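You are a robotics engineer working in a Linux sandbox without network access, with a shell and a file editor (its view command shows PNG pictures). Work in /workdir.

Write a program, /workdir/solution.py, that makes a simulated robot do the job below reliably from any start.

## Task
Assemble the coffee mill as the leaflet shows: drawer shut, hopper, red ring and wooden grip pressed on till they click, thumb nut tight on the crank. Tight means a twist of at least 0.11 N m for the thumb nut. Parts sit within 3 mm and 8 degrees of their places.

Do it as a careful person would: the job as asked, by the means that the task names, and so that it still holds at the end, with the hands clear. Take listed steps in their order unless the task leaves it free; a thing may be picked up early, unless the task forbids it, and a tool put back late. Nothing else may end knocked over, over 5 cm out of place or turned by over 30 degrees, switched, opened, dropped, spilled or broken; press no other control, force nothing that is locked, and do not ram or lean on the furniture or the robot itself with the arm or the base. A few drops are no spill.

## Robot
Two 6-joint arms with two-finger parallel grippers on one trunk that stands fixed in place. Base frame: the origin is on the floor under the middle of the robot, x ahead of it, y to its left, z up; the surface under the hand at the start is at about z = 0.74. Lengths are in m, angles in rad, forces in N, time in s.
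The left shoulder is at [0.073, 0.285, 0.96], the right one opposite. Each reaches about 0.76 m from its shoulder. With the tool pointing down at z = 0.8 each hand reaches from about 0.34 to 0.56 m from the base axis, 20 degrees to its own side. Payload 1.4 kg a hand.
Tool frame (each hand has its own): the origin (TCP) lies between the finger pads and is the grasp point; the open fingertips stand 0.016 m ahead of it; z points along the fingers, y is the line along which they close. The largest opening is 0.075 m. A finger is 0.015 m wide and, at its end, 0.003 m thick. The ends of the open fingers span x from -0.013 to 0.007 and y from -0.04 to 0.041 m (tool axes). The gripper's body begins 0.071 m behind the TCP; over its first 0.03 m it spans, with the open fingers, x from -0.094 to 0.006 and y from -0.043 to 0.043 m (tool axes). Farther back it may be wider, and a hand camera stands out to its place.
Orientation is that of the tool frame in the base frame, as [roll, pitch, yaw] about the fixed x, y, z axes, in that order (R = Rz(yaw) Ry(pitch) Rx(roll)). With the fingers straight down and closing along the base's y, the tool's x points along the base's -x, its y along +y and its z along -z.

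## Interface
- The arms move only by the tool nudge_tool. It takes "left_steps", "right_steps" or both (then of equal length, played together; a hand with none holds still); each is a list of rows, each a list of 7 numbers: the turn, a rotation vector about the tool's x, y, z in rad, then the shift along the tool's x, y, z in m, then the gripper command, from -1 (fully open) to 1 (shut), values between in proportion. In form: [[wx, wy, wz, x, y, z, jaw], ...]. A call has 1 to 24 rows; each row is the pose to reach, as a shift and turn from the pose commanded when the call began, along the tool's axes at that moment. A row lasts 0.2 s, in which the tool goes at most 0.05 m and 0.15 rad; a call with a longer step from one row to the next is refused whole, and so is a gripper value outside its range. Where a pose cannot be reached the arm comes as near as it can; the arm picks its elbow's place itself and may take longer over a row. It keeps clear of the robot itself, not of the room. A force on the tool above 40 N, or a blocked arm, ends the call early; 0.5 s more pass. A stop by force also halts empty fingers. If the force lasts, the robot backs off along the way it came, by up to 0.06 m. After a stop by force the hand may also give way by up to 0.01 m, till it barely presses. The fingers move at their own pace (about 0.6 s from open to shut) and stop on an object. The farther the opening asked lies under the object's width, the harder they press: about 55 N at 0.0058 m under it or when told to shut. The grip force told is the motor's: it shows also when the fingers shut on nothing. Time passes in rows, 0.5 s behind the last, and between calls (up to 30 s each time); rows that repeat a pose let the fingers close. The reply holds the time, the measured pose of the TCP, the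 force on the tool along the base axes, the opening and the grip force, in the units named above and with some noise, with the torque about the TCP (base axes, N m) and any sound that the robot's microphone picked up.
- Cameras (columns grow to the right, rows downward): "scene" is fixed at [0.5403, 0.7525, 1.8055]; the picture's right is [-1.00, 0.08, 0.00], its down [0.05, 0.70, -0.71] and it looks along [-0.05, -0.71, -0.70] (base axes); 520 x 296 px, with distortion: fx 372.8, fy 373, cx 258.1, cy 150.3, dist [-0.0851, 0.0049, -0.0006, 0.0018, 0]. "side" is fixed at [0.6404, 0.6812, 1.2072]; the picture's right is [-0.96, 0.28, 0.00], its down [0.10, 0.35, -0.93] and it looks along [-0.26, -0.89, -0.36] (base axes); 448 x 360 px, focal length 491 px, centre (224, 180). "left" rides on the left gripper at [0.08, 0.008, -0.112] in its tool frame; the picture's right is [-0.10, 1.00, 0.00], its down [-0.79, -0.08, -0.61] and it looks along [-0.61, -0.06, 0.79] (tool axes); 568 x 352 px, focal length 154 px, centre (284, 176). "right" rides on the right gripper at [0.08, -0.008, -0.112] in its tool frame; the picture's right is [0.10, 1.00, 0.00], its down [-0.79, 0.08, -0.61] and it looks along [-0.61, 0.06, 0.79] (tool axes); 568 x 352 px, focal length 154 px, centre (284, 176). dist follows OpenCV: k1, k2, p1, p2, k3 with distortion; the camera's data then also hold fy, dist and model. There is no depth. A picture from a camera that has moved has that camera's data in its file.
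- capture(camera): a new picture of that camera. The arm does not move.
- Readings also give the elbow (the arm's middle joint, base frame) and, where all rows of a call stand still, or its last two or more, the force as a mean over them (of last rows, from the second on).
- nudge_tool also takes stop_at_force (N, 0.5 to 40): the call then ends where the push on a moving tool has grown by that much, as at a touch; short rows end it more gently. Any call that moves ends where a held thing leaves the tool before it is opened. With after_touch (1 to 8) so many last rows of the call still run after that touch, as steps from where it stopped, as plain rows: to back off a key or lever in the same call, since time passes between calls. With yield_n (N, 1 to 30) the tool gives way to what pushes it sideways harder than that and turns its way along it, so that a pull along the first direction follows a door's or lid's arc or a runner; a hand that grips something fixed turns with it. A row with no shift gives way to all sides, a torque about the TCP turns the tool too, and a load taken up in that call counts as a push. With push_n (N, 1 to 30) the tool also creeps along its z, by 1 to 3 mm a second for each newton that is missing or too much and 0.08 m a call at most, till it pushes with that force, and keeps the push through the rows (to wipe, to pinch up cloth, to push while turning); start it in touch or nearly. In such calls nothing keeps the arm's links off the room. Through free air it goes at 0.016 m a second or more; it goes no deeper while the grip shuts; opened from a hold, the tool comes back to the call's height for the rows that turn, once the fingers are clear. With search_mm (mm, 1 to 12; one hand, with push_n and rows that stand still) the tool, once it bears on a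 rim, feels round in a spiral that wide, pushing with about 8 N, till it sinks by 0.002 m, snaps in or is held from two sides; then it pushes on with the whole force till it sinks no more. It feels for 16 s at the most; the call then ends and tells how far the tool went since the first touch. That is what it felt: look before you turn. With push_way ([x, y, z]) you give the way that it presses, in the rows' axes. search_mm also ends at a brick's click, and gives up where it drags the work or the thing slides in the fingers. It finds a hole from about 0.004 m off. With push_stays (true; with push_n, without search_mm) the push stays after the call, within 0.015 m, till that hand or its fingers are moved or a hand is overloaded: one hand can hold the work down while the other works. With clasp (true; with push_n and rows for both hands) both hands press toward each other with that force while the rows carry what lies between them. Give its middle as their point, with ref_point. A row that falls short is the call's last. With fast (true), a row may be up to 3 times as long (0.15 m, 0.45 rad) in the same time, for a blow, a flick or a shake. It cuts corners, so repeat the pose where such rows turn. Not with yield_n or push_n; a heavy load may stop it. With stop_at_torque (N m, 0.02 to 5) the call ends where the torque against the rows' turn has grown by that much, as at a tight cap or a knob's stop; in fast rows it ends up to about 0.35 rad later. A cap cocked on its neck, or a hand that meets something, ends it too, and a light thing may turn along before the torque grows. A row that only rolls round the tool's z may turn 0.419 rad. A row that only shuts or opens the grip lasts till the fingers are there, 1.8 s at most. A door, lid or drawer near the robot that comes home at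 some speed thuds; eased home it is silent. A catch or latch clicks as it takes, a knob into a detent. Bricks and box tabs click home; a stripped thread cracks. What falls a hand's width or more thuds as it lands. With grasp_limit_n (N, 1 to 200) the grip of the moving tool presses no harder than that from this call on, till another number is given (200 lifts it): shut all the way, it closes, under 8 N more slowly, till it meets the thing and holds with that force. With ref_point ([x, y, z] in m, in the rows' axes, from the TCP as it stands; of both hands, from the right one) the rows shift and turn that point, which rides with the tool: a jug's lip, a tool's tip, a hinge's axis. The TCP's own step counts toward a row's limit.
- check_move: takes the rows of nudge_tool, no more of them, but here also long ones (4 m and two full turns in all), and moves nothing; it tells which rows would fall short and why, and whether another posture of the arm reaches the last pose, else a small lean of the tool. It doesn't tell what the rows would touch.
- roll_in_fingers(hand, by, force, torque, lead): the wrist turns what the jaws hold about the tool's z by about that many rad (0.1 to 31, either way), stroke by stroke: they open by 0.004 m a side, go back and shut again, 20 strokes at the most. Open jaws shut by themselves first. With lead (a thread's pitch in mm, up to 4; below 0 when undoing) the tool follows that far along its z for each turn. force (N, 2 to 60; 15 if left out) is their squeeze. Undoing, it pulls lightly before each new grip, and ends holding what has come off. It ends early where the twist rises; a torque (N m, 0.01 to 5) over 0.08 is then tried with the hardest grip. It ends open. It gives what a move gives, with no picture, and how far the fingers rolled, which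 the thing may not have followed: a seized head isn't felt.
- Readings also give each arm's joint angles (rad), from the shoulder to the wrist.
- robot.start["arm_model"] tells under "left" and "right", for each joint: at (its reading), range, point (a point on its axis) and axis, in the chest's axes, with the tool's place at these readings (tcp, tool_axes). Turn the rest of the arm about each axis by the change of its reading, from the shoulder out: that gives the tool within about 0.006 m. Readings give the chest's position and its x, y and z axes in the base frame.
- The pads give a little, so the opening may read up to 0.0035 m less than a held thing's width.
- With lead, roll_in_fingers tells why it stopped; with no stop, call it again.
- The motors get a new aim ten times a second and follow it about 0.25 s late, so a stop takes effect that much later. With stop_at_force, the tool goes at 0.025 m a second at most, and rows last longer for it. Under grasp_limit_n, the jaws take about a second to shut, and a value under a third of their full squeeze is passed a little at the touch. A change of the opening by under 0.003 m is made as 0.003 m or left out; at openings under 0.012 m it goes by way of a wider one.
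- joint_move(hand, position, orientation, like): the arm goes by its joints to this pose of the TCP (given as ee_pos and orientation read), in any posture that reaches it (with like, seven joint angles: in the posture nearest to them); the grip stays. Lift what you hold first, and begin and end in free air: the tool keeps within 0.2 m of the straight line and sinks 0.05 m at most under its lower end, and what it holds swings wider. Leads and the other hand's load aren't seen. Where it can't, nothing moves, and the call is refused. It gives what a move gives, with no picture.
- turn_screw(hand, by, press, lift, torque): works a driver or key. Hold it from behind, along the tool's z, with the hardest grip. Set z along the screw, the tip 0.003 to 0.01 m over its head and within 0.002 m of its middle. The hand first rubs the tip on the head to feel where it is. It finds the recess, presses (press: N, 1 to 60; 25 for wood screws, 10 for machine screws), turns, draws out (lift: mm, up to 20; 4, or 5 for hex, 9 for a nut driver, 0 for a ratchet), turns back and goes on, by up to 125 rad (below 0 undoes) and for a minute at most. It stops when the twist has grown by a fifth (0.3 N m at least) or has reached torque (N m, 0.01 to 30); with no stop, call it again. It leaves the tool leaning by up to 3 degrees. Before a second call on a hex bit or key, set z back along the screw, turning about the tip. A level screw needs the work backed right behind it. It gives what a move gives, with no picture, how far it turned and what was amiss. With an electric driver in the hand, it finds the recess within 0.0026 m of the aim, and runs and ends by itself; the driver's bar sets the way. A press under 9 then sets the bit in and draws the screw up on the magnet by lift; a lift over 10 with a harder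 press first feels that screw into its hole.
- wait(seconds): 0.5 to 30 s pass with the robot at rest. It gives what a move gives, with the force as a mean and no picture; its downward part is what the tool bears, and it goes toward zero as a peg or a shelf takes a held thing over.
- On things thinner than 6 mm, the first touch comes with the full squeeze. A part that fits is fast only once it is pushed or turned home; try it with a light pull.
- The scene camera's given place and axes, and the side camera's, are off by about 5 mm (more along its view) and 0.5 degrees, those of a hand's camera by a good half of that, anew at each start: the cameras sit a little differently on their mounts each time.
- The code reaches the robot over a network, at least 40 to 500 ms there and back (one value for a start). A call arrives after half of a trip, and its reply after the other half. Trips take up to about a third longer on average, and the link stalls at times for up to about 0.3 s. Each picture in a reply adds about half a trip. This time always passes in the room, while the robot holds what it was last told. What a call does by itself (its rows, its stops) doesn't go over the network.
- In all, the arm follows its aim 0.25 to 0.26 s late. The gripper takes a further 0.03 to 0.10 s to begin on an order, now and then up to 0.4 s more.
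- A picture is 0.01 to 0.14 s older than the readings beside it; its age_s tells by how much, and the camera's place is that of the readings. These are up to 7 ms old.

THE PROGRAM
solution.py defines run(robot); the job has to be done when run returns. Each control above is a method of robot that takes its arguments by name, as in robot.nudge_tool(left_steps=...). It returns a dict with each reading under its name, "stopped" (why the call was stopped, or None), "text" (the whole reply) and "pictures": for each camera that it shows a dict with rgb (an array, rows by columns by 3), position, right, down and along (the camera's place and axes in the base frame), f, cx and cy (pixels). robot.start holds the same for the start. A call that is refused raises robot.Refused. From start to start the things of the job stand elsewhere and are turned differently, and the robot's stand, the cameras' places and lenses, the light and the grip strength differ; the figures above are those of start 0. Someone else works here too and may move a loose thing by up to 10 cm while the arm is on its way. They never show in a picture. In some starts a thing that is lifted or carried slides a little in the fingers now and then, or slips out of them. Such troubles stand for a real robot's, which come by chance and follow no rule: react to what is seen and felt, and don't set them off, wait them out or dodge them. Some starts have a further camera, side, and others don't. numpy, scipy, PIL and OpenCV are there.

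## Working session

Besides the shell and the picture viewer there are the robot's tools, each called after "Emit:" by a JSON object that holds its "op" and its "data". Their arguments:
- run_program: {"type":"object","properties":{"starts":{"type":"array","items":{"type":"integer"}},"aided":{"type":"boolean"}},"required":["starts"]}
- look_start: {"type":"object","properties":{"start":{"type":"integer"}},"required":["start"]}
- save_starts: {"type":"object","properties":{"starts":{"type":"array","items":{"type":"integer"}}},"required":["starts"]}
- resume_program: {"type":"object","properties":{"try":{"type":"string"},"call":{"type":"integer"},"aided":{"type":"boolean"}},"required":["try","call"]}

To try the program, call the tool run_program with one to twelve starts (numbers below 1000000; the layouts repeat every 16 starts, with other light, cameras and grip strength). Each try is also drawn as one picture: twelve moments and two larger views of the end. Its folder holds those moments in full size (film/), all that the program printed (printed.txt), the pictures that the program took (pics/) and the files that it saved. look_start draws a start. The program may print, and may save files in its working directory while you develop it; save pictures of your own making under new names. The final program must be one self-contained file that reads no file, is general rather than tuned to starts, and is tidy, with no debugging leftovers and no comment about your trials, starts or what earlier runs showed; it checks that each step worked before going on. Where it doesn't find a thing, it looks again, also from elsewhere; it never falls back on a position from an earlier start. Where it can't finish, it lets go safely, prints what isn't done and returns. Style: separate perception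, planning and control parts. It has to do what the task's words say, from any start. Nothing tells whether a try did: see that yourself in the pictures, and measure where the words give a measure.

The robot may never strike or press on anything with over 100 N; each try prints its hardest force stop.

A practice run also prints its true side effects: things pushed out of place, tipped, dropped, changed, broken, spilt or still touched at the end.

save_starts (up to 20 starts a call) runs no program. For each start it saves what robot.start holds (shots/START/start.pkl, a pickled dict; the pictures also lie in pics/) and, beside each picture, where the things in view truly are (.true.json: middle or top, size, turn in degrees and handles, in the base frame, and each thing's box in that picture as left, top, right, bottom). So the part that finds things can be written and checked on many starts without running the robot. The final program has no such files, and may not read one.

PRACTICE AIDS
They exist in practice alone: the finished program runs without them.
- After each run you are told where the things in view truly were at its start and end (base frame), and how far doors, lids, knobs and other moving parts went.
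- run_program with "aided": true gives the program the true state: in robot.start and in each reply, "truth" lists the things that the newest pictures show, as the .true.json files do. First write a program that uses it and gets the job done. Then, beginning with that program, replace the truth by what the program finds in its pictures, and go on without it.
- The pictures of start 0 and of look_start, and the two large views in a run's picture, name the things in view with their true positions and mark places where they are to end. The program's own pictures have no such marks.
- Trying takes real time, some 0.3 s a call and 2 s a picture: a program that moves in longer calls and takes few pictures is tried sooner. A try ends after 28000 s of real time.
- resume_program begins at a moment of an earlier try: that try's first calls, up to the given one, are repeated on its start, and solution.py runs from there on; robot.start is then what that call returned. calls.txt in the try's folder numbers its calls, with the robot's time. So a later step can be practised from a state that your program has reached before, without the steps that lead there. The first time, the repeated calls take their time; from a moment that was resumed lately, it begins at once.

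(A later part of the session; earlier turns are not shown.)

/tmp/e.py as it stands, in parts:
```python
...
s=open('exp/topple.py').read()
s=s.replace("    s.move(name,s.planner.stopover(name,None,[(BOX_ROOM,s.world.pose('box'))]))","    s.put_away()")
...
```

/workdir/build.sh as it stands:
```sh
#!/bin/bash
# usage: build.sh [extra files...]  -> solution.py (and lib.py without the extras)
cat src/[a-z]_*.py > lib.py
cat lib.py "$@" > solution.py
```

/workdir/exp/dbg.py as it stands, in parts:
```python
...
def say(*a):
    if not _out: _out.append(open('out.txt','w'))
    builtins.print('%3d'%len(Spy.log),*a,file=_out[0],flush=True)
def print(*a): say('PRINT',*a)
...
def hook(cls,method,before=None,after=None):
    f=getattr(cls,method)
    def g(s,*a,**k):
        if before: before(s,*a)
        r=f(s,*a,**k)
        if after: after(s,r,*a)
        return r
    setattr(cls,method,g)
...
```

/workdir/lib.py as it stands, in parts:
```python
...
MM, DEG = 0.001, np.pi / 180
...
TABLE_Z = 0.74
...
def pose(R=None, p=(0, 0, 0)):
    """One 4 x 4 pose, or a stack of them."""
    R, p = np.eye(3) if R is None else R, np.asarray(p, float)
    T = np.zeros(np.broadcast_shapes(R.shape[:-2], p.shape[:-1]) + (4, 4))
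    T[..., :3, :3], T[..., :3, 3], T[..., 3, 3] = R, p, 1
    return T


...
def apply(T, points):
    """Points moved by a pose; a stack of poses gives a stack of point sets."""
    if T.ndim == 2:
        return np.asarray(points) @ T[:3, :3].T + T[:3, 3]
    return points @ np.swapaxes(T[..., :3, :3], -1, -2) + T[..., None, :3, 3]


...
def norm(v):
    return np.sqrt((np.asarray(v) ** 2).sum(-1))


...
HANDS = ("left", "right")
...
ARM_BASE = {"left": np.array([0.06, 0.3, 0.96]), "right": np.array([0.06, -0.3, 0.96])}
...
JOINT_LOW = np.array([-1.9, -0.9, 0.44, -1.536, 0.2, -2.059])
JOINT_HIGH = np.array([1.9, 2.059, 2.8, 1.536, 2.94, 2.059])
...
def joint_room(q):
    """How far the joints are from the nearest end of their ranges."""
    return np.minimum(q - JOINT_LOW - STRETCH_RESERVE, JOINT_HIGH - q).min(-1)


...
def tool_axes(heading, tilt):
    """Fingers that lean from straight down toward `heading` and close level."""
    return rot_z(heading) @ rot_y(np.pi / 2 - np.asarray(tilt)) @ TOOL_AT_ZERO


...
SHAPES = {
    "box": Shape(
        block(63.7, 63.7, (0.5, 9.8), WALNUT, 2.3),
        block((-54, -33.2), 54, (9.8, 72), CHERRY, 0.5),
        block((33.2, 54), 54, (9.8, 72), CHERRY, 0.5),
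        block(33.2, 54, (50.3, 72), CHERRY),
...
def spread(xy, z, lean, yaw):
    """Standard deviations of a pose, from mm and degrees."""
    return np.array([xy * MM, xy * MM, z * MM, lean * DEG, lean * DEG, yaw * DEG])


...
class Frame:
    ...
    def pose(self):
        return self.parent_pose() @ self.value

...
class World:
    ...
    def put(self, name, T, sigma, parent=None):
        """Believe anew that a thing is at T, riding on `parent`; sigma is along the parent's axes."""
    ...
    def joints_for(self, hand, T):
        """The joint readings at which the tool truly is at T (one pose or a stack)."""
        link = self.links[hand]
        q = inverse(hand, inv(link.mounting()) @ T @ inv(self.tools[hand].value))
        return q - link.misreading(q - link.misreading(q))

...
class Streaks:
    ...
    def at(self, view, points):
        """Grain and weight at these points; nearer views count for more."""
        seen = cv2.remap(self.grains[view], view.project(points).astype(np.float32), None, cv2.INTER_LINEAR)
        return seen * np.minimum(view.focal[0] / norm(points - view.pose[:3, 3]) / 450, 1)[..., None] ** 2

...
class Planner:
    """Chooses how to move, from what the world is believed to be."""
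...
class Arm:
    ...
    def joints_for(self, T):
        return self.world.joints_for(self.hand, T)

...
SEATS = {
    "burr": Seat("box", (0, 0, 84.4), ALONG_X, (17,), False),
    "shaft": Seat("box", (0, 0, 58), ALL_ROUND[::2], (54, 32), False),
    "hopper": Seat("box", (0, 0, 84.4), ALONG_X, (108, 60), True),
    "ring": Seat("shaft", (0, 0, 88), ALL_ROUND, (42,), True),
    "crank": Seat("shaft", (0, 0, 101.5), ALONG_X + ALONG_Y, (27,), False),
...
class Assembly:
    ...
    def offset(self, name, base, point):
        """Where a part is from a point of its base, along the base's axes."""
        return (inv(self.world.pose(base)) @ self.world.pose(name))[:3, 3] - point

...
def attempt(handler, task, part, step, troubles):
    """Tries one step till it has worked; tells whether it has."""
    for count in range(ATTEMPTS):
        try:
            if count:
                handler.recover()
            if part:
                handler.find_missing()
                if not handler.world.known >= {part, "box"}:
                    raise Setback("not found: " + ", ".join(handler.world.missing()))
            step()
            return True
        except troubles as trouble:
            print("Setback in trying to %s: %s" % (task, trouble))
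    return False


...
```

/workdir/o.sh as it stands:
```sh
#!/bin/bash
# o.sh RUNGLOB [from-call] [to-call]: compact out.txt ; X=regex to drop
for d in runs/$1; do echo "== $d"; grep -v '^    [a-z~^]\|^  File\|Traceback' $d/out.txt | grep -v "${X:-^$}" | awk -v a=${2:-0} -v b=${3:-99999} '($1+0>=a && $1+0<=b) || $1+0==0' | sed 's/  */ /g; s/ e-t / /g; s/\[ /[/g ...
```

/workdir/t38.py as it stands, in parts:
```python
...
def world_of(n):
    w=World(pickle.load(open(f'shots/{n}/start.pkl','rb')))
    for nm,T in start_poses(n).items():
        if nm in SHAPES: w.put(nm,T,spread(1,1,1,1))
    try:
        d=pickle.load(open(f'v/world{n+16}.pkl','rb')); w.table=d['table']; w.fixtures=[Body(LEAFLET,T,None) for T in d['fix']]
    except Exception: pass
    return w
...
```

View /workdir/runs/047_start23/film.png

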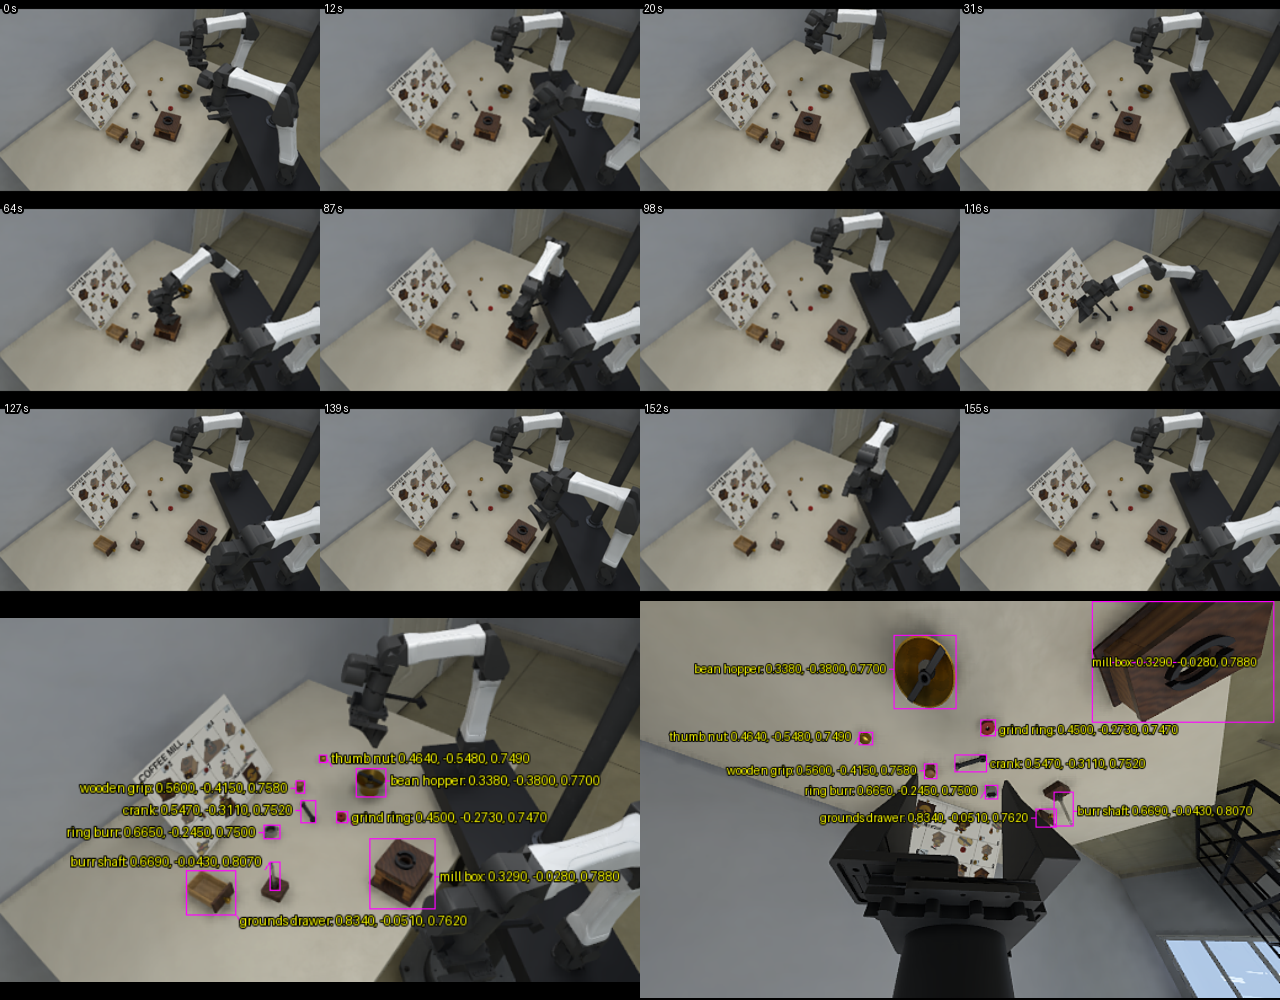

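```bash
cd /workdir && cat > t43.py <<'EOF'
from t38 import *
import lib
np.set_printoptions(precision=3,suppress=True)
w=world_of(7); p=Planner(w); w.put('box',at('box',.329,-.028,135),spread(1,1,1,1))
w.put('drawer',at('drawer',.834,-.051,-129),spread(1,1,1,1))
c=apply(w.pose('drawer'),SHAPES['drawer'].corners)
for h in HANDS: print(h,ARM_BASE[h],'nearest corner',norm((c-ARM_BASE[h])[:,:2]).min())
print(JOINT_LOW,JOINT_HIGH)
for tilt in range(40,91,8):
    for z in (0.02,0.035):
        r=np.arange(0.6,0.85,0.002)
        R=tool_axes(0.0,tilt*DEG)
        T=pose(R,np.c_[ARM_BASE['right'][0]+r,ARM_BASE['right'][1]+0*r,TABLE_Z+z+0*r]-0.016*R[:,2])
        room=joint_room(w.joints_for('right',T))
        print(tilt,z,[float(r[room>l].max().round(3)) if (room>l).any() else None for l in (0.09,0.04,0.0)], w.joints_for('right',T)[room>0][-1] if (room>0).any() else '')
EOF
python t43.py; grep -n "def inverse" -A32 src/a_geometry.py; grep -n "def joint_room" -A6 src/*.py
```

```text
left [0.06 0.3  0.96] nearest corner 0.7904907594066779
right [ 0.06 -0.3   0.96] nearest corner 0.7588534872600965
[-1.9   -0.9    0.44  -1.536  0.2   -2.059] [1.9   2.059 2.8   1.536 2.94  2.059]
40 0.02 [0.654, 0.658, 0.66] [ 0.     1.374  0.56   0.511  1.571 -0.   ]
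40 0.035 [0.654, 0.656, 0.658] [ 0.     1.333  0.585  0.528  1.571 -0.   ]
48 0.02 [0.686, 0.688, 0.69] [ 0.     1.408  0.573  0.323  1.571 -0.   ]
48 0.035 [0.684, 0.688, 0.69] [ 0.     1.382  0.565  0.357  1.571 -0.   ]
56 0.02 [0.712, 0.714, 0.716] [ 0.     1.451  0.584  0.13   1.571 -0.   ]
56 0.035 [0.712, 0.714, 0.716] [ 0.     1.417  0.592  0.155  1.571 -0.   ]
64 0.02 [0.734, 0.736, 0.738] [ 0.     1.514  0.568 -0.057  1.571 -0.   ]
64 0.035 [0.734, 0.736, 0.738] [ 0.     1.471  0.595 -0.041  1.571 -0.   ]
72 0.02 [0.748, 0.75, 0.752] [ 0.     1.562  0.594 -0.272  1.571 -0.   ]
72 0.035 [0.75, 0.752, 0.754] [ 0.     1.531  0.597 -0.244  1.571 -0.   ]
80 0.02 [0.756, 0.758, 0.76] [ 0.     1.626  0.599 -0.481  1.571 -0.   ]
80 0.035 [0.76, 0.762, 0.764] [ 0.     1.605  0.581 -0.441  1.571 -0.   ]
88 0.02 [0.756, 0.76, 0.762] [ 0.     1.712  0.569 -0.675  1.571 -0.   ]
88 0.035 [0.762, 0.764, 0.766] [ 0.     1.678  0.575 -0.648  1.571 -0.   ]
163:def inverse(hand, T, least_bend=LEAST_BEND):
164-    """Joint angles for one or many tool poses; toward a pose that is too far the arm is stretched out."""
165-    s = SIDE[hand]
166-    w = T[..., :3, 3] - T[..., :3, :3] @ WRIST_TO_TCP - ARM_BASE[hand]
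167-    turn = np.arctan2(w[..., 1], w[..., 0])
168-    M = rot_z(-turn) @ T[..., :3, :3] @ TOOL_AT_ZERO.T
169-    pitch = np.arctan2(-M[..., 2, 0], M[..., 0, 0])
170-    swing = np.arcsin(np.clip(M[..., 1, 0], -1, 1))
171-    roll = np.arctan2(-M[..., 1, 2], M[..., 1, 1])
172-    r, z = norm(w[..., :2]) - SHOULDER - WRIST * np.cos(pitch), w[..., 2] + WRIST * np.sin(pitch)
173-    cosine = (r * r + z * z - UPPER_ARM ** 2 - FOREARM ** 2) / (2 * UPPER_ARM * FOREARM)
174-    bend = np.arccos(np.clip(cosine, -1, np.cos(least_bend)))
175-    lift = np.arctan2(r, z) - np.arctan2(FOREARM * np.sin(bend), UPPER_ARM + FOREARM * np.cos(bend))
176-    elbow = bend + FOREARM_BEND
177-    return np.stack([s * turn, lift, elbow, pitch - lift - elbow + np.pi / 2, np.pi / 2 - s * swing, s * roll], -1)
178-
179-
180-def joint_room(q):
181-    """How far the joints are from the nearest end of their ranges."""
182-    return np.minimum(q - JOINT_LOW - STRETCH_RESERVE, JOINT_HIGH - q).min(-1)
183-
184-
185-def jacobian(hand, q):
186-    T = forward(hand, q + 1e-6 * np.eye(7, 6, -1))
187-    return np.c_[T[1:, :3, 3] - T[0, :3, 3], rot_log(T[1:, :3, :3] @ T[0, :3, :3].T)].T * 1e6
188-
189-
190-def tool_axes(heading, tilt):
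191-    """Fingers that lean from straight down toward `heading` and close level."""
192-    return rot_z(heading) @ rot_y(np.pi / 2 - np.asarray(tilt)) @ TOOL_AT_ZERO
193-
194-
195-def bearing(hand, point):
src/a_geometry.py:180:def joint_room(q):
src/a_geometry.py-181-    """How far the joints are from the nearest end of their ranges."""
src/a_geometry.py-182-    return np.minimum(q - JOINT_LOW - STRETCH_RESERVE, JOINT_HIGH - q).min(-1)
src/a_geometry.py-183-
src/a_geometry.py-184-
src/a_geometry.py-185-def jacobian(hand, q):
src/a_geometry.py-186-    T = forward(hand, q + 1e-6 * np.eye(7, 6, -1))
```

```bash
cd /workdir && cat > exp/x10.py <<'EOF'
hook(Assembly,"is_beside_seat",after=lambda s,r,n: say("BESIDE",n,r,s.offset(n,SEATS[n].base,np.array(SEATS[n].point)*MM)*1e3,"snap" in s.handler.held.arm.heard,"%.2f"%s.handler.lookout.matches.get("crank",-1)))
EOF
./build.sh exp/dbg.py exp/x10.py && python -c "import solution" && echo ok; sed -n 1,30p exp/dbg.py
```

```text
ok


# ---------------------------------------------------------------- development shim
import pickle, builtins, time, traceback, copy
np.set_printoptions(precision=1, suppress=True, linewidth=200)
NAMES={'mill box':'box','grounds drawer':'drawer','ring burr':'burr','burr shaft':'shaft','shaft block':'stand','crank':'crank','bean hopper':'hopper','grind ring':'ring','thumb nut':'nut','wooden grip':'grip','leaflet':'leaflet'}
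PER={'stand':90,'hopper':180,'burr':180,'ring':1,'nut':1,'grip':1,'shaft':90}
_out=[]
def say(*a):
    if not _out: _out.append(open('out.txt','w'))
    builtins.print('%3d'%len(Spy.log),*a,file=_out[0],flush=True)
def print(*a): say('PRINT',*a)
def extra_text(r):
    return ' / '.join(l for l in r['text'].split('\n') if not l.startswith(('time','left_','right_','chest','taken','left joints allow','right joints allow')))
class Abort(BaseException): pass
class Spy:
    t0=None; limit=1300
    log=[]; truth={}; world=None; handler=None
    def __init__(s,robot):
        Spy.t0=time.time()
        try:
            import signal
            def stop(*a): raise Abort('alarm')
            signal.signal(signal.SIGALRM,stop); signal.alarm(4800)
        except Exception as e: say('no alarm',e)
        s.robot=robot; s.start=robot.start; s.Refused=robot.Refused; s.note(robot.start)
    def note(s,r):
        for t in r.get('truth') or []: Spy.truth[NAMES.get(t['name'],t['name'])]=t
    def __getattr__(s,name):
        def call(**k):
```

Emit:
{"op": "run_program", "data": {"starts": [81,78,84,68,80,82], "aided": true}}

```text
start 81: the program ran to its end; ended at 1666 s after 795 calls; force stops 0; side effects: none; picture: runs/048_start81/film.png
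truly, at the start (base frame, m): mill box middle [0.549, 0.094, 0.788], turned 108.0 degrees; grounds drawer middle [0.624, 0.373, 0.762], turned -154.0 degrees; ring burr middle [0.397, 0.391, 0.75], turned -4.0 degrees; burr shaft middle [0.503, 0.229, 0.807], turned -124.0 degrees; crank middle [0.545, -0.169, 0.752], turned -102.0 degrees; bean hopper middle [0.399, 0.238, 0.77], turned -175.0 degrees; grind ring middle [0.682, 0.218, 0.747], turned -58.0 degrees; thumb nut middle [0.497, -0.124, 0.749], turned 78.0 degrees; wooden grip middle [0.367, 0.121, 0.758], turned 4.0 degrees; shaft block middle [0.503, 0.229, 0.751], turned -124.0 degrees
truly, at the end (base frame, m): mill box middle [0.305, -0.005, 0.788], turned 46.0 degrees; grounds drawer middle [0.32, -0.019, 0.772], turned 46.0 degrees; ring burr middle [0.306, -0.006, 0.834], turned -134.0 degrees; burr shaft middle [0.305, -0.005, 0.86], turned 46.0 degrees; crank middle [0.328, 0.02, 0.912], turned 46.0 degrees; bean hopper middle [0.305, -0.005, 0.855], turned 46.0 degrees; grind ring middle [0.305, -0.005, 0.893], turned 98.0 degrees; thumb nut middle [0.305, -0.005, 0.92], turned 20.0 degrees; wooden grip middle [0.353, 0.046, 0.927], turned -69.0 degrees; shaft block middle [0.486, 0.199, 0.751], turned -123.0 degrees

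start 78: the program ran to its end; ended at 1303 s after 632 calls; force stops 0; side effects: none; picture: runs/048_start78/film.png
truly, at the start (base frame, m): mill box middle [0.596, -0.013, 0.788], turned -180.0 degrees; grounds drawer middle [0.491, 0.134, 0.762], turned 5.0 degrees; ring burr middle [0.401, 0.303, 0.75], turned 146.0 degrees; burr shaft middle [0.62, 0.284, 0.807], turned -125.0 degrees; crank middle [0.475, -0.27, 0.752], turned -152.0 degrees; bean hopper middle [0.601, -0.246, 0.77], turned -24.0 degrees; grind ring middle [0.371, 0.029, 0.747], turned -140.0 degrees; thumb nut middle [0.362, -0.15, 0.749], turned 11.0 degrees; wooden grip middle [0.45, 0.035, 0.758], turned -107.0 degrees; shaft block middle [0.62, 0.284, 0.751], turned -125.0 degrees
truly, at the end (base frame, m): mill box middle [0.308, 0.001, 0.788], turned 149.0 degrees; grounds drawer middle [0.319, 0.018, 0.772], turned 149.0 degrees; ring burr middle [0.308, 0.0, 0.834], turned 148.0 degrees; burr shaft middle [0.307, 0.0, 0.86], turned 59.0 degrees; crank middle [0.277, 0.017, 0.912], turned 149.0 degrees; bean hopper middle [0.308, 0.001, 0.855], turned -31.0 degrees; grind ring middle [0.307, 0.0, 0.893], turned 89.0 degrees; thumb nut middle [0.307, 0.001, 0.92], turned -33.0 degrees; wooden grip middle [0.247, 0.036, 0.928], turned 116.0 degrees; shaft block middle [0.619, 0.285, 0.751], turned -125.0 degrees

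start 84: the program ran to its end; ended at 1293 s after 655 calls; force stops 0; side effects: none; picture: runs/048_start84/film.png
truly, at the start (base frame, m): mill box middle [0.53, -0.003, 0.788], turned -88.0 degrees; grounds drawer middle [0.447, 0.186, 0.762], turned 98.0 degrees; ring burr middle [0.46, 0.307, 0.75], turned -115.0 degrees; burr shaft middle [0.614, 0.134, 0.807], turned -106.0 degrees; crank middle [0.44, -0.232, 0.752], turned 106.0 degrees; bean hopper middle [0.577, -0.263, 0.77], turned 98.0 degrees; grind ring middle [0.354, -0.082, 0.747], turned 65.0 degrees; thumb nut middle [0.745, -0.33, 0.749], turned -114.0 degrees; wooden grip middle [0.417, 0.023, 0.758], turned 68.0 degrees; shaft block middle [0.614, 0.134, 0.751], turned -106.0 degrees
truly, at the end (base frame, m): mill box middle [0.306, 0.021, 0.788], turned 151.0 degrees; grounds drawer middle [0.316, 0.039, 0.772], turned 151.0 degrees; ring burr middle [0.307, 0.021, 0.834], turned 150.0 degrees; burr shaft middle [0.306, 0.021, 0.86], turned 147.0 degrees; crank middle [0.276, 0.038, 0.912], turned 150.0 degrees; bean hopper middle [0.306, 0.021, 0.855], turned 151.0 degrees; grind ring middle [0.306, 0.021, 0.893], turned -57.0 degrees; thumb nut middle [0.306, 0.021, 0.92], turned -49.0 degrees; wooden grip middle [0.245, 0.055, 0.927], turned 37.0 degrees; shaft block middle [0.612, 0.135, 0.751], turned -106.0 degrees

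start 68: the program ran to its end; ended at 898 s after 391 calls; force stops 0; side effects: none; picture: runs/048_start68/film.png
truly, at the start (base frame, m): mill box middle [0.53, -0.003, 0.788], turned -88.0 degrees; grounds drawer middle [0.447, 0.186, 0.762], turned 98.0 degrees; ring burr middle [0.46, 0.307, 0.75], turned -115.0 degrees; burr shaft middle [0.614, 0.134, 0.807], turned -106.0 degrees; crank middle [0.44, -0.232, 0.752], turned 106.0 degrees; bean hopper middle [0.577, -0.263, 0.77], turned 98.0 degrees; grind ring middle [0.354, -0.082, 0.747], turned 65.0 degrees; thumb nut middle [0.745, -0.33, 0.749], turned -114.0 degrees; wooden grip middle [0.417, 0.023, 0.758], turned 68.0 degrees
truly, at the end (base frame, m): mill box middle [0.305, 0.025, 0.788], turned 165.0 degrees; grounds drawer middle [0.31, 0.045, 0.772], turned 165.0 degrees; ring burr middle [0.305, 0.026, 0.834], turned 165.0 degrees; burr shaft middle [0.614, 0.134, 0.807], turned -106.0 degrees; crank middle [0.44, -0.232, 0.752], turned 106.0 degrees; bean hopper middle [0.577, -0.263, 0.77], turned 98.0 degrees; grind ring middle [0.354, -0.082, 0.747], turned 65.0 degrees; thumb nut middle [0.745, -0.33, 0.749], turned -114.0 degrees; wooden grip middle [0.417, 0.023, 0.758], turned 68.0 degrees; shaft block middle [0.614, 0.134, 0.751], turned -106.0 degrees

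start 80: the program ran to its end; ended at 1494 s after 631 calls; force stops 0; side effects: none; picture: runs/048_start80/film.png
truly, at the start (base frame, m): mill box middle [0.487, -0.109, 0.788], turned -149.0 degrees; grounds drawer middle [0.597, -0.206, 0.762], turned -35.0 degrees; ring burr middle [0.668, 0.031, 0.75], turned -127.0 degrees; burr shaft middle [0.693, -0.119, 0.807], turned -164.0 degrees; crank middle [0.291, -0.205, 0.752], turned 149.0 degrees; bean hopper middle [0.396, -0.322, 0.77], turned -96.0 degrees; grind ring middle [0.39, -0.604, 0.747], turned -175.0 degrees; thumb nut middle [0.427, -0.441, 0.749], turned 17.0 degrees; wooden grip middle [0.38, -0.536, 0.758], turned -66.0 degrees
truly, at the end (base frame, m): mill box middle [0.306, -0.02, 0.788], turned 164.0 degrees; grounds drawer middle [0.312, -0.001, 0.772], turned 164.0 degrees; ring burr middle [0.306, -0.02, 0.834], turned 164.0 degrees; burr shaft middle [0.305, -0.021, 0.86], turned 165.0 degrees; crank middle [0.272, -0.012, 0.912], turned 165.0 degrees; bean hopper middle [0.306, -0.02, 0.855], turned 165.0 degrees; grind ring middle [0.305, -0.021, 0.893], turned -144.0 degrees; thumb nut middle [0.305, -0.02, 0.92], turned 111.0 degrees; wooden grip middle [0.237, -0.003, 0.928], turned 129.0 degrees; leaflet middle [0.648, -0.492, 0.873], turned -128.0 degrees

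start 82: the program ran to its end; ended at 1505 s after 665 calls; force stops 0; side effects: none; picture: runs/048_start82/film.png
truly, at the start (base frame, m): mill box middle [0.567, -0.013, 0.788], turned -73.0 degrees; grounds drawer middle [0.462, 0.35, 0.762], turned 167.0 degrees; ring burr middle [0.41, 0.167, 0.75], turned -133.0 degrees; burr shaft middle [0.625, 0.359, 0.807], turned -61.0 degrees; crank middle [0.491, 0.127, 0.752], turned 116.0 degrees; bean hopper middle [0.526, -0.308, 0.77], turned 74.0 degrees; grind ring middle [0.516, 0.232, 0.747], turned -57.0 degrees; thumb nut middle [0.4, 0.024, 0.749], turned 174.0 degrees; wooden grip middle [0.348, 0.086, 0.758], turned -23.0 degrees; shaft block middle [0.625, 0.359, 0.751], turned -61.0 degrees
truly, at the end (base frame, m): mill box middle [0.297, -0.024, 0.788], turned 15.0 degrees; grounds drawer middle [0.302, -0.044, 0.772], turned 15.0 degrees; ring burr middle [0.297, -0.025, 0.834], turned -166.0 degrees; burr shaft middle [0.297, -0.024, 0.86], turned 103.0 degrees; crank middle [0.33, -0.015, 0.912], turned 15.0 degrees; bean hopper middle [0.297, -0.024, 0.855], turned 14.0 degrees; grind ring middle [0.297, -0.024, 0.893], turned 137.0 degrees; thumb nut middle [0.297, -0.024, 0.92], turned -79.0 degrees; wooden grip middle [0.365, -0.006, 0.928], turned -126.0 degrees; shaft block middle [0.619, 0.359, 0.751], turned -61.0 degrees
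```

```bash
cd /workdir; for d in runs/048_*; do echo "== $d"; grep "PRINT\|>>\|VERDICT\|BESIDE\|Error\|DROPPED\|RAKE\|raked" $d/out.txt | grep -v 'heard: snap\|>> stopped' | sed 's/  */ /g; s/PRINT //; s/Setback in trying to/!!/' | uniq -f1 | cut -c1-170; done
```

```text
== runs/048_start68
139 !! fit the burr: the burr has slipped out
189 !! fit the burr: the burr isn't where it was
230 !! fit the burr: not found: burr
272 !! fit the burr: the burr isn't where it was
313 !! fit the burr: not found: burr
355 !! fit the burr: the burr isn't where it was
391 !! fit the burr: the burr is out of reach
391 Not done: fit the burr, fit the shaft, fit the hopper, fit the ring, fit the crank, tighten the nut, put the grip on, press the grip home, point the crank
391 VERDICT dr 0,-21,10/0/0 bu 0,-1,84/0/0 sh -270,-185,5/-1/0 ho -337,208,0/-67/0 ri -75,91,0/0/0 cr -197,213,0/-59/0 nu -517,229,0/0/0 gr -109,-27,0/0/0
== runs/048_start78
165 BESIDE burr False [-0.9 -0.1 -1. ] False -1.00
204 BESIDE shaft False [-0.4 0.7 0.2] False 1.00
272 BESIDE hopper False [-1.1 1.3 0.8] False 0.99
309 BESIDE ring False [-0.4 -0.1 1.5] False 1.00
355 BESIDE crank False [-0.5 1. 0.5] False 0.80
592 BESIDE grip False [0.7 0.4 0.5] False 1.00
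632 The mill is assembled.
632 VERDICT dr -1,-20,10/0/0 bu -1,1,84/-1/0 sh 0,1,58/0/1 ho 0,0,84/0/0 ri 0,1,146/0/1 cr 35,2,159/0/1 nu 1,1,170/0/1 gr 70,1,169/0/1
== runs/048_start80
 82 !! shut the drawer: the crank isn't where it was
179 BESIDE burr False [-1.2 -0.2 -0.8] False 0.99
232 BESIDE shaft False [-1. 0.5 -0.7] False 0.92
273 BESIDE hopper False [-0.5 -0.3 0.3] False 0.89
315 BESIDE ring False [0.2 1.1 1.1] False 0.89
336 !! fit the crank: the fingers didn't get the crank
379 BESIDE crank False [1.3 0.1 0.4] False 0.84
582 BESIDE grip False [ 0.5 -0.1 1.2] False 1.00
631 The mill is assembled.
631 VERDICT dr -1,-20,10/0/0 bu 0,0,84/0/0 sh 1,1,58/1/1 ho 0,0,84/1/0 ri 1,1,146/0/1 cr 35,2,159/1/1 nu 1,0,170/0/1 gr 71,3,169/0/1
== runs/048_start81
 69 !! shut the drawer: stopped in row 22 (left hand): the held thing left the tool; the commanded pose is now the measured one
 89 !! shut the drawer: stopped in row 6 (right hand): the held thing left the tool; the commanded pose is now the measured one
182 BESIDE burr False [ 0.6 -0.9 -1.2] False 1.00
207 !! fit the shaft: the stand isn't where it was
243 !! fit the shaft: the shaft doesn't go home
312 BESIDE shaft False [-0.4 -0. 0.5] False 1.00
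392 BESIDE hopper False [ 0.5 -0.7 0.1] False 0.98
456 BESIDE ring False [ 0.9 -0. 0.9] False 0.94
500 BESIDE crank False [-0.2 1. -0. ] False 0.93
748 BESIDE grip False [-0.2 -0.4 1.5] False 0.92
795 The mill is assembled.
795 VERDICT dr 0,-21,10/0/0 bu -0,-1,84/0/0 sh 0,0,58/0/1 ho 0,0,84/0/0 ri 0,0,146/0/1 cr 34,1,159/0/1 nu 0,0,170/0/1 gr 70,1,169/0/1
== runs/048_start82
152 BESIDE burr False [ 1.4 -0.4 0.4] False 0.94
194 BESIDE shaft False [-0.8 0.1 0.2] False 1.00
251 BESIDE hopper False [ 0.4 -1.2 0.4] False -1.00
289 BESIDE ring False [-0.3 0.8 1. ] False 1.00
334 BESIDE crank False [ 0.4 -1.2 0.8] False 0.82
355 >> heard: thud
356 >> heard: thud / stopped in row 1 (right hand): the held thing left the tool; the commanded pose is now the measured one
356 !! tighten the nut: stopped in row 1 (right hand): the held thing left the tool; the commanded pose is now the measured one
581 !! put the grip on: no free path for the right arm
621 BESIDE grip False [0.3 0.9 2.1] False 0.97
665 The mill is assembled.
665 VERDICT dr -0,-21,10/0/0 bu -0,-1,84/-1/0 sh 0,0,58/-2/1 ho 0,0,84/-1/0 ri 0,0,146/0/1 cr 34,0,159/0/1 nu 0,0,170/0/1 gr 70,-0,169/0/1
== runs/048_start84
125 BESIDE burr False [-0.4 0.4 -1.1] False -1.00
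172 BESIDE shaft False [-0. 0.2 -0.6] False -1.00
240 BESIDE hopper False [0.3 0.8 0.4] False 1.00
278 BESIDE ring False [-0.2 0.5 2.2] False 1.00
322 BESIDE crank False [-1. -0.3 0.8] False 0.94
601 BESIDE grip False [ 0.6 -0.5 0.9] False 0.95
655 The mill is assembled.
655 VERDICT dr -0,-21,10/0/0 bu -1,-0,84/-1/0 sh 0,0,58/-4/1 ho 0,0,84/0/0 ri 0,0,146/0/1 cr 34,-0,159/-1/1 nu 0,0,170/0/1 gr 70,-0,169/0/1
```

```bash
cd /workdir && W=170 ./o.sh 048_start68 125 235 | head -70
```

```text
== runs/048_start68
129 aligned [0. 0.3 0.3] burr [-2.4 -1.2 0.] yaw 1 tilt 0/0 foot 102 box [-2.4 -1.5 0.3] y
135 inserted left 7.2 burr [-2.5 -0.9 -0.1] yaw 1 tilt 0/2 foot 91
139 Setback in trying to fit the burr: the burr has slipped out
148 find 0.00 col 0.58 4 burr [300.8 -327.3 -84.3] yaw -83 tilt 180/0 foot 84
148 find 0.57 col 0.57 4 burr [300.6 -327.1 -83.8] yaw 38 tilt 0/0 foot 84
148 find 0.40 col 0.45 4 burr [276.2 -333.8 -75.] yaw 28 tilt 89/0 foot 84
150 find 0.00 col 0.57 6 burr [299.1 -327.1 -84.3] yaw -88 tilt 180/0 foot 84
150 find 0.57 col 0.57 6 burr [295.7 -327.5 -83.8] yaw 53 tilt 0/0 foot 84
150 find 0.40 col 0.45 6 burr [278.8 -332.2 -74.6] yaw 25 tilt 86/0 foot 84
178 find 0.00 col 0.58 22 burr [292.4 -334.4 -84.3] yaw 62 tilt 180/0 foot 84
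178 find 0.57 col 0.57 22 burr [293. -332.7 -83.8] yaw 32 tilt 0/0 foot 84
178 find 0.00 col 0.57 22 burr [290.2 -254.3 -84.3] yaw 26 tilt 180/0 foot 84
178 find 0.56 col 0.56 22 burr [291.5 -258.1 -83.8] yaw -16 tilt 0/0 foot 84
178 find 0.42 col 0.52 22 burr [296.1 -336.8 -75.1] yaw -62 tilt 89/0 foot 84
178 find 0.00 col 0.59 22 burr [291.5 -336.1 -84.3] yaw 55 tilt 180/0 foot 84
178 find 0.57 col 0.57 22 burr [293.6 -331.9 -83.8] yaw 37 tilt 0/0 foot 84
178 find 0.52 col 0.57 22 burr [289.8 -254.2 -84.3] yaw -14 tilt 180/0 foot 84
178 find 0.56 col 0.56 22 burr [291. -257.5 -83.8] yaw 34 tilt 0/0 foot 84
178 find 0.50 col 0.55 22 burr [288.1 -260.4 -77.3] yaw -49 tilt 94/0 foot 84
182 flip [0:-42 0:-37 90:-40 90:-36 180:-37] burr [293.5 -331.9 -83.8] yaw 37 tilt 0/0 foot 84
182 find 0.00 col 0.62 24 burr [291.2 -335.1 -84.3] yaw -84 tilt 180/0 foot 84
182 find 0.00 col 0.61 24 burr [289.6 -338.8 -83.8] yaw 20 tilt 0/0 foot 84
182 find 0.00 col 0.61 24 burr [296.8 -323.6 -75.2] yaw -66 tilt 92/0 foot 84
182 find 0.56 col 0.56 24 burr [291.2 -264.2 -83.8] yaw -4 tilt 0/0 foot 84
182 find 0.53 col 0.56 24 burr [289.6 -253.8 -84.3] yaw -16 tilt 180/0 foot 84
186 look left burr 0.16 left 0.29
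189 find 0.54 col 0.54 4 burr [306.6 -317.8 -83.8] yaw 42 tilt 0/0 foot 84
189 find 0.51 col 0.54 4 burr [296.8 -327.2 -84.3] yaw -89 tilt 180/0 foot 84
189 find 0.00 col 0.53 4 burr [236.8 -259.4 -83.8] yaw -3 tilt 0/0 foot 84
189 find 0.00 col 0.53 4 burr [309.3 -314.6 -84.3] yaw -64 tilt 180/0 foot 84
189 find 0.00 col 0.52 4 burr [258.2 -241.1 -84.3] yaw -61 tilt 180/0 foot 84
189 Setback in trying to fit the burr: the burr isn't where it was
197 find 0.00 col 0.58 4 burr [292.5 -334.6 -84.3] yaw 55 tilt 180/0 foot 84
197 find 0.57 col 0.57 4 burr [287.3 -326.3 -83.8] yaw 46 tilt 0/0 foot 84
197 find 0.41 col 0.42 4 burr [303.4 -282.9 -75.3] yaw 50 tilt 89/0 foot 84
199 find 0.58 col 0.58 6 burr [302.4 -328.9 -83.8] yaw 33 tilt 0/0 foot 84
199 find 0.53 col 0.57 6 burr [298.8 -319.4 -84.3] yaw 74 tilt 180/0 foot 84
199 find 0.57 col 0.57 6 burr [295.3 -328.2 -84.3] yaw 67 tilt 180/0 foot 84
199 find 0.56 col 0.56 6 burr [296.9 -323.3 -83.8] yaw 47 tilt 0/0 foot 84
199 find 0.44 col 0.49 6 burr [297.9 -307.3 -75.3] yaw 30 tilt 90/0 foot 84
226 find 0.00 col 0.61 22 burr [291.4 -262.8 -84.3] yaw -16 tilt 180/0 foot 84
226 find 0.52 col 0.61 22 burr [291. -265.5 -83.8] yaw 13 tilt 0/0 foot 84
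226 find 0.59 col 0.61 22 burr [293.7 -329.8 -84.3] yaw 74 tilt 180/0 foot 84
226 find 0.59 col 0.59 22 burr [290.9 -334.8 -83.8] yaw -18 tilt 0/0 foot 84
226 find 0.52 col 0.57 22 burr [286.6 -262.4 -76.8] yaw 25 tilt 95/0 foot 84
226 find 0.00 col 0.61 22 burr [289.8 -260.8 -84.3] yaw -23 tilt 180/0 foot 84
226 find 0.00 col 0.61 22 burr [288.9 -260.4 -83.8] yaw 29 tilt 0/0 foot 84
226 find 0.57 col 0.61 22 burr [294.1 -328.6 -84.3] yaw 72 tilt 180/0 foot 84
226 find 0.00 col 0.59 22 burr [290.6 -335.4 -83.8] yaw 30 tilt 0/0 foot 84
226 find 0.46 col 0.58 22 burr [286.9 -262.7 -76.5] yaw 15 tilt 95/0 foot 84
230 flip [180:-32 0:-35 90:-41 90:-36 180:-36] burr [294. -328.6 -84.3] yaw 72 tilt 180/0 foot 84
230 find 0.00 col 0.62 24 burr [290.6 -336.5 -84.3] yaw 54 tilt 180/0 foot 84
230 find 0.00 col 0.61 24 burr [290.1 -337.6 -83.8] yaw -29 tilt 0/0 foot 84
230 find 0.00 col 0.60 24 burr [302.8 -327.9 -74.9] yaw -52 tilt 90/0 foot 84
230 find 0.00 col 0.50 24 burr [255.7 -260.7 -83.8] yaw 48 tilt 0/0 foot 84
230 find 0.00 col 0.50 24 burr [256.1 -251.3 -74.] yaw -2 tilt 82/0 foot 84
230 find 0.00 col 0.62 24 burr [290.6 -336.3 -84.3] yaw 49 tilt 180/0 foot 84
230 find 0.00 col 0.61 24 burr [290.1 -338.3 -83.8] yaw -28 tilt 0/0 foot 84
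230 find 0.00 col 0.60 24 burr [296.3 -332.7 -75.3] yaw -60 tilt 90/0 foot 84
230 find 0.00 col 0.50 24 burr [255.4 -260.6 -83.8] yaw 45 tilt 0/0 foot 84
230 find 0.00 col 0.50 24 burr [255.7 -250.3 -75.] yaw 3 tilt 86/0 foot 84
230 Setback in trying to fit the burr: not found: burr
235 find 0.51 col 0.66 4 burr [290.5 -323. -75.3] yaw 30 tilt 90/0 foot 84
235 find 0.61 col 0.66 4 burr [288.3 -248. -75.3] yaw -50 tilt 90/0 foot 84
235 find 0.48 col 0.61 4 burr [292.4 -333.2 -84.3] yaw 76 tilt 180/0 foot 84
235 find 0.61 col 0.61 4 burr [296.4 -288.2 -83.8] yaw -15 tilt 0/0 foot 84
235 find 0.56 col 0.61 4 burr [296.4 -288.2 -84.3] yaw -45 tilt 180/0 foot 84
```

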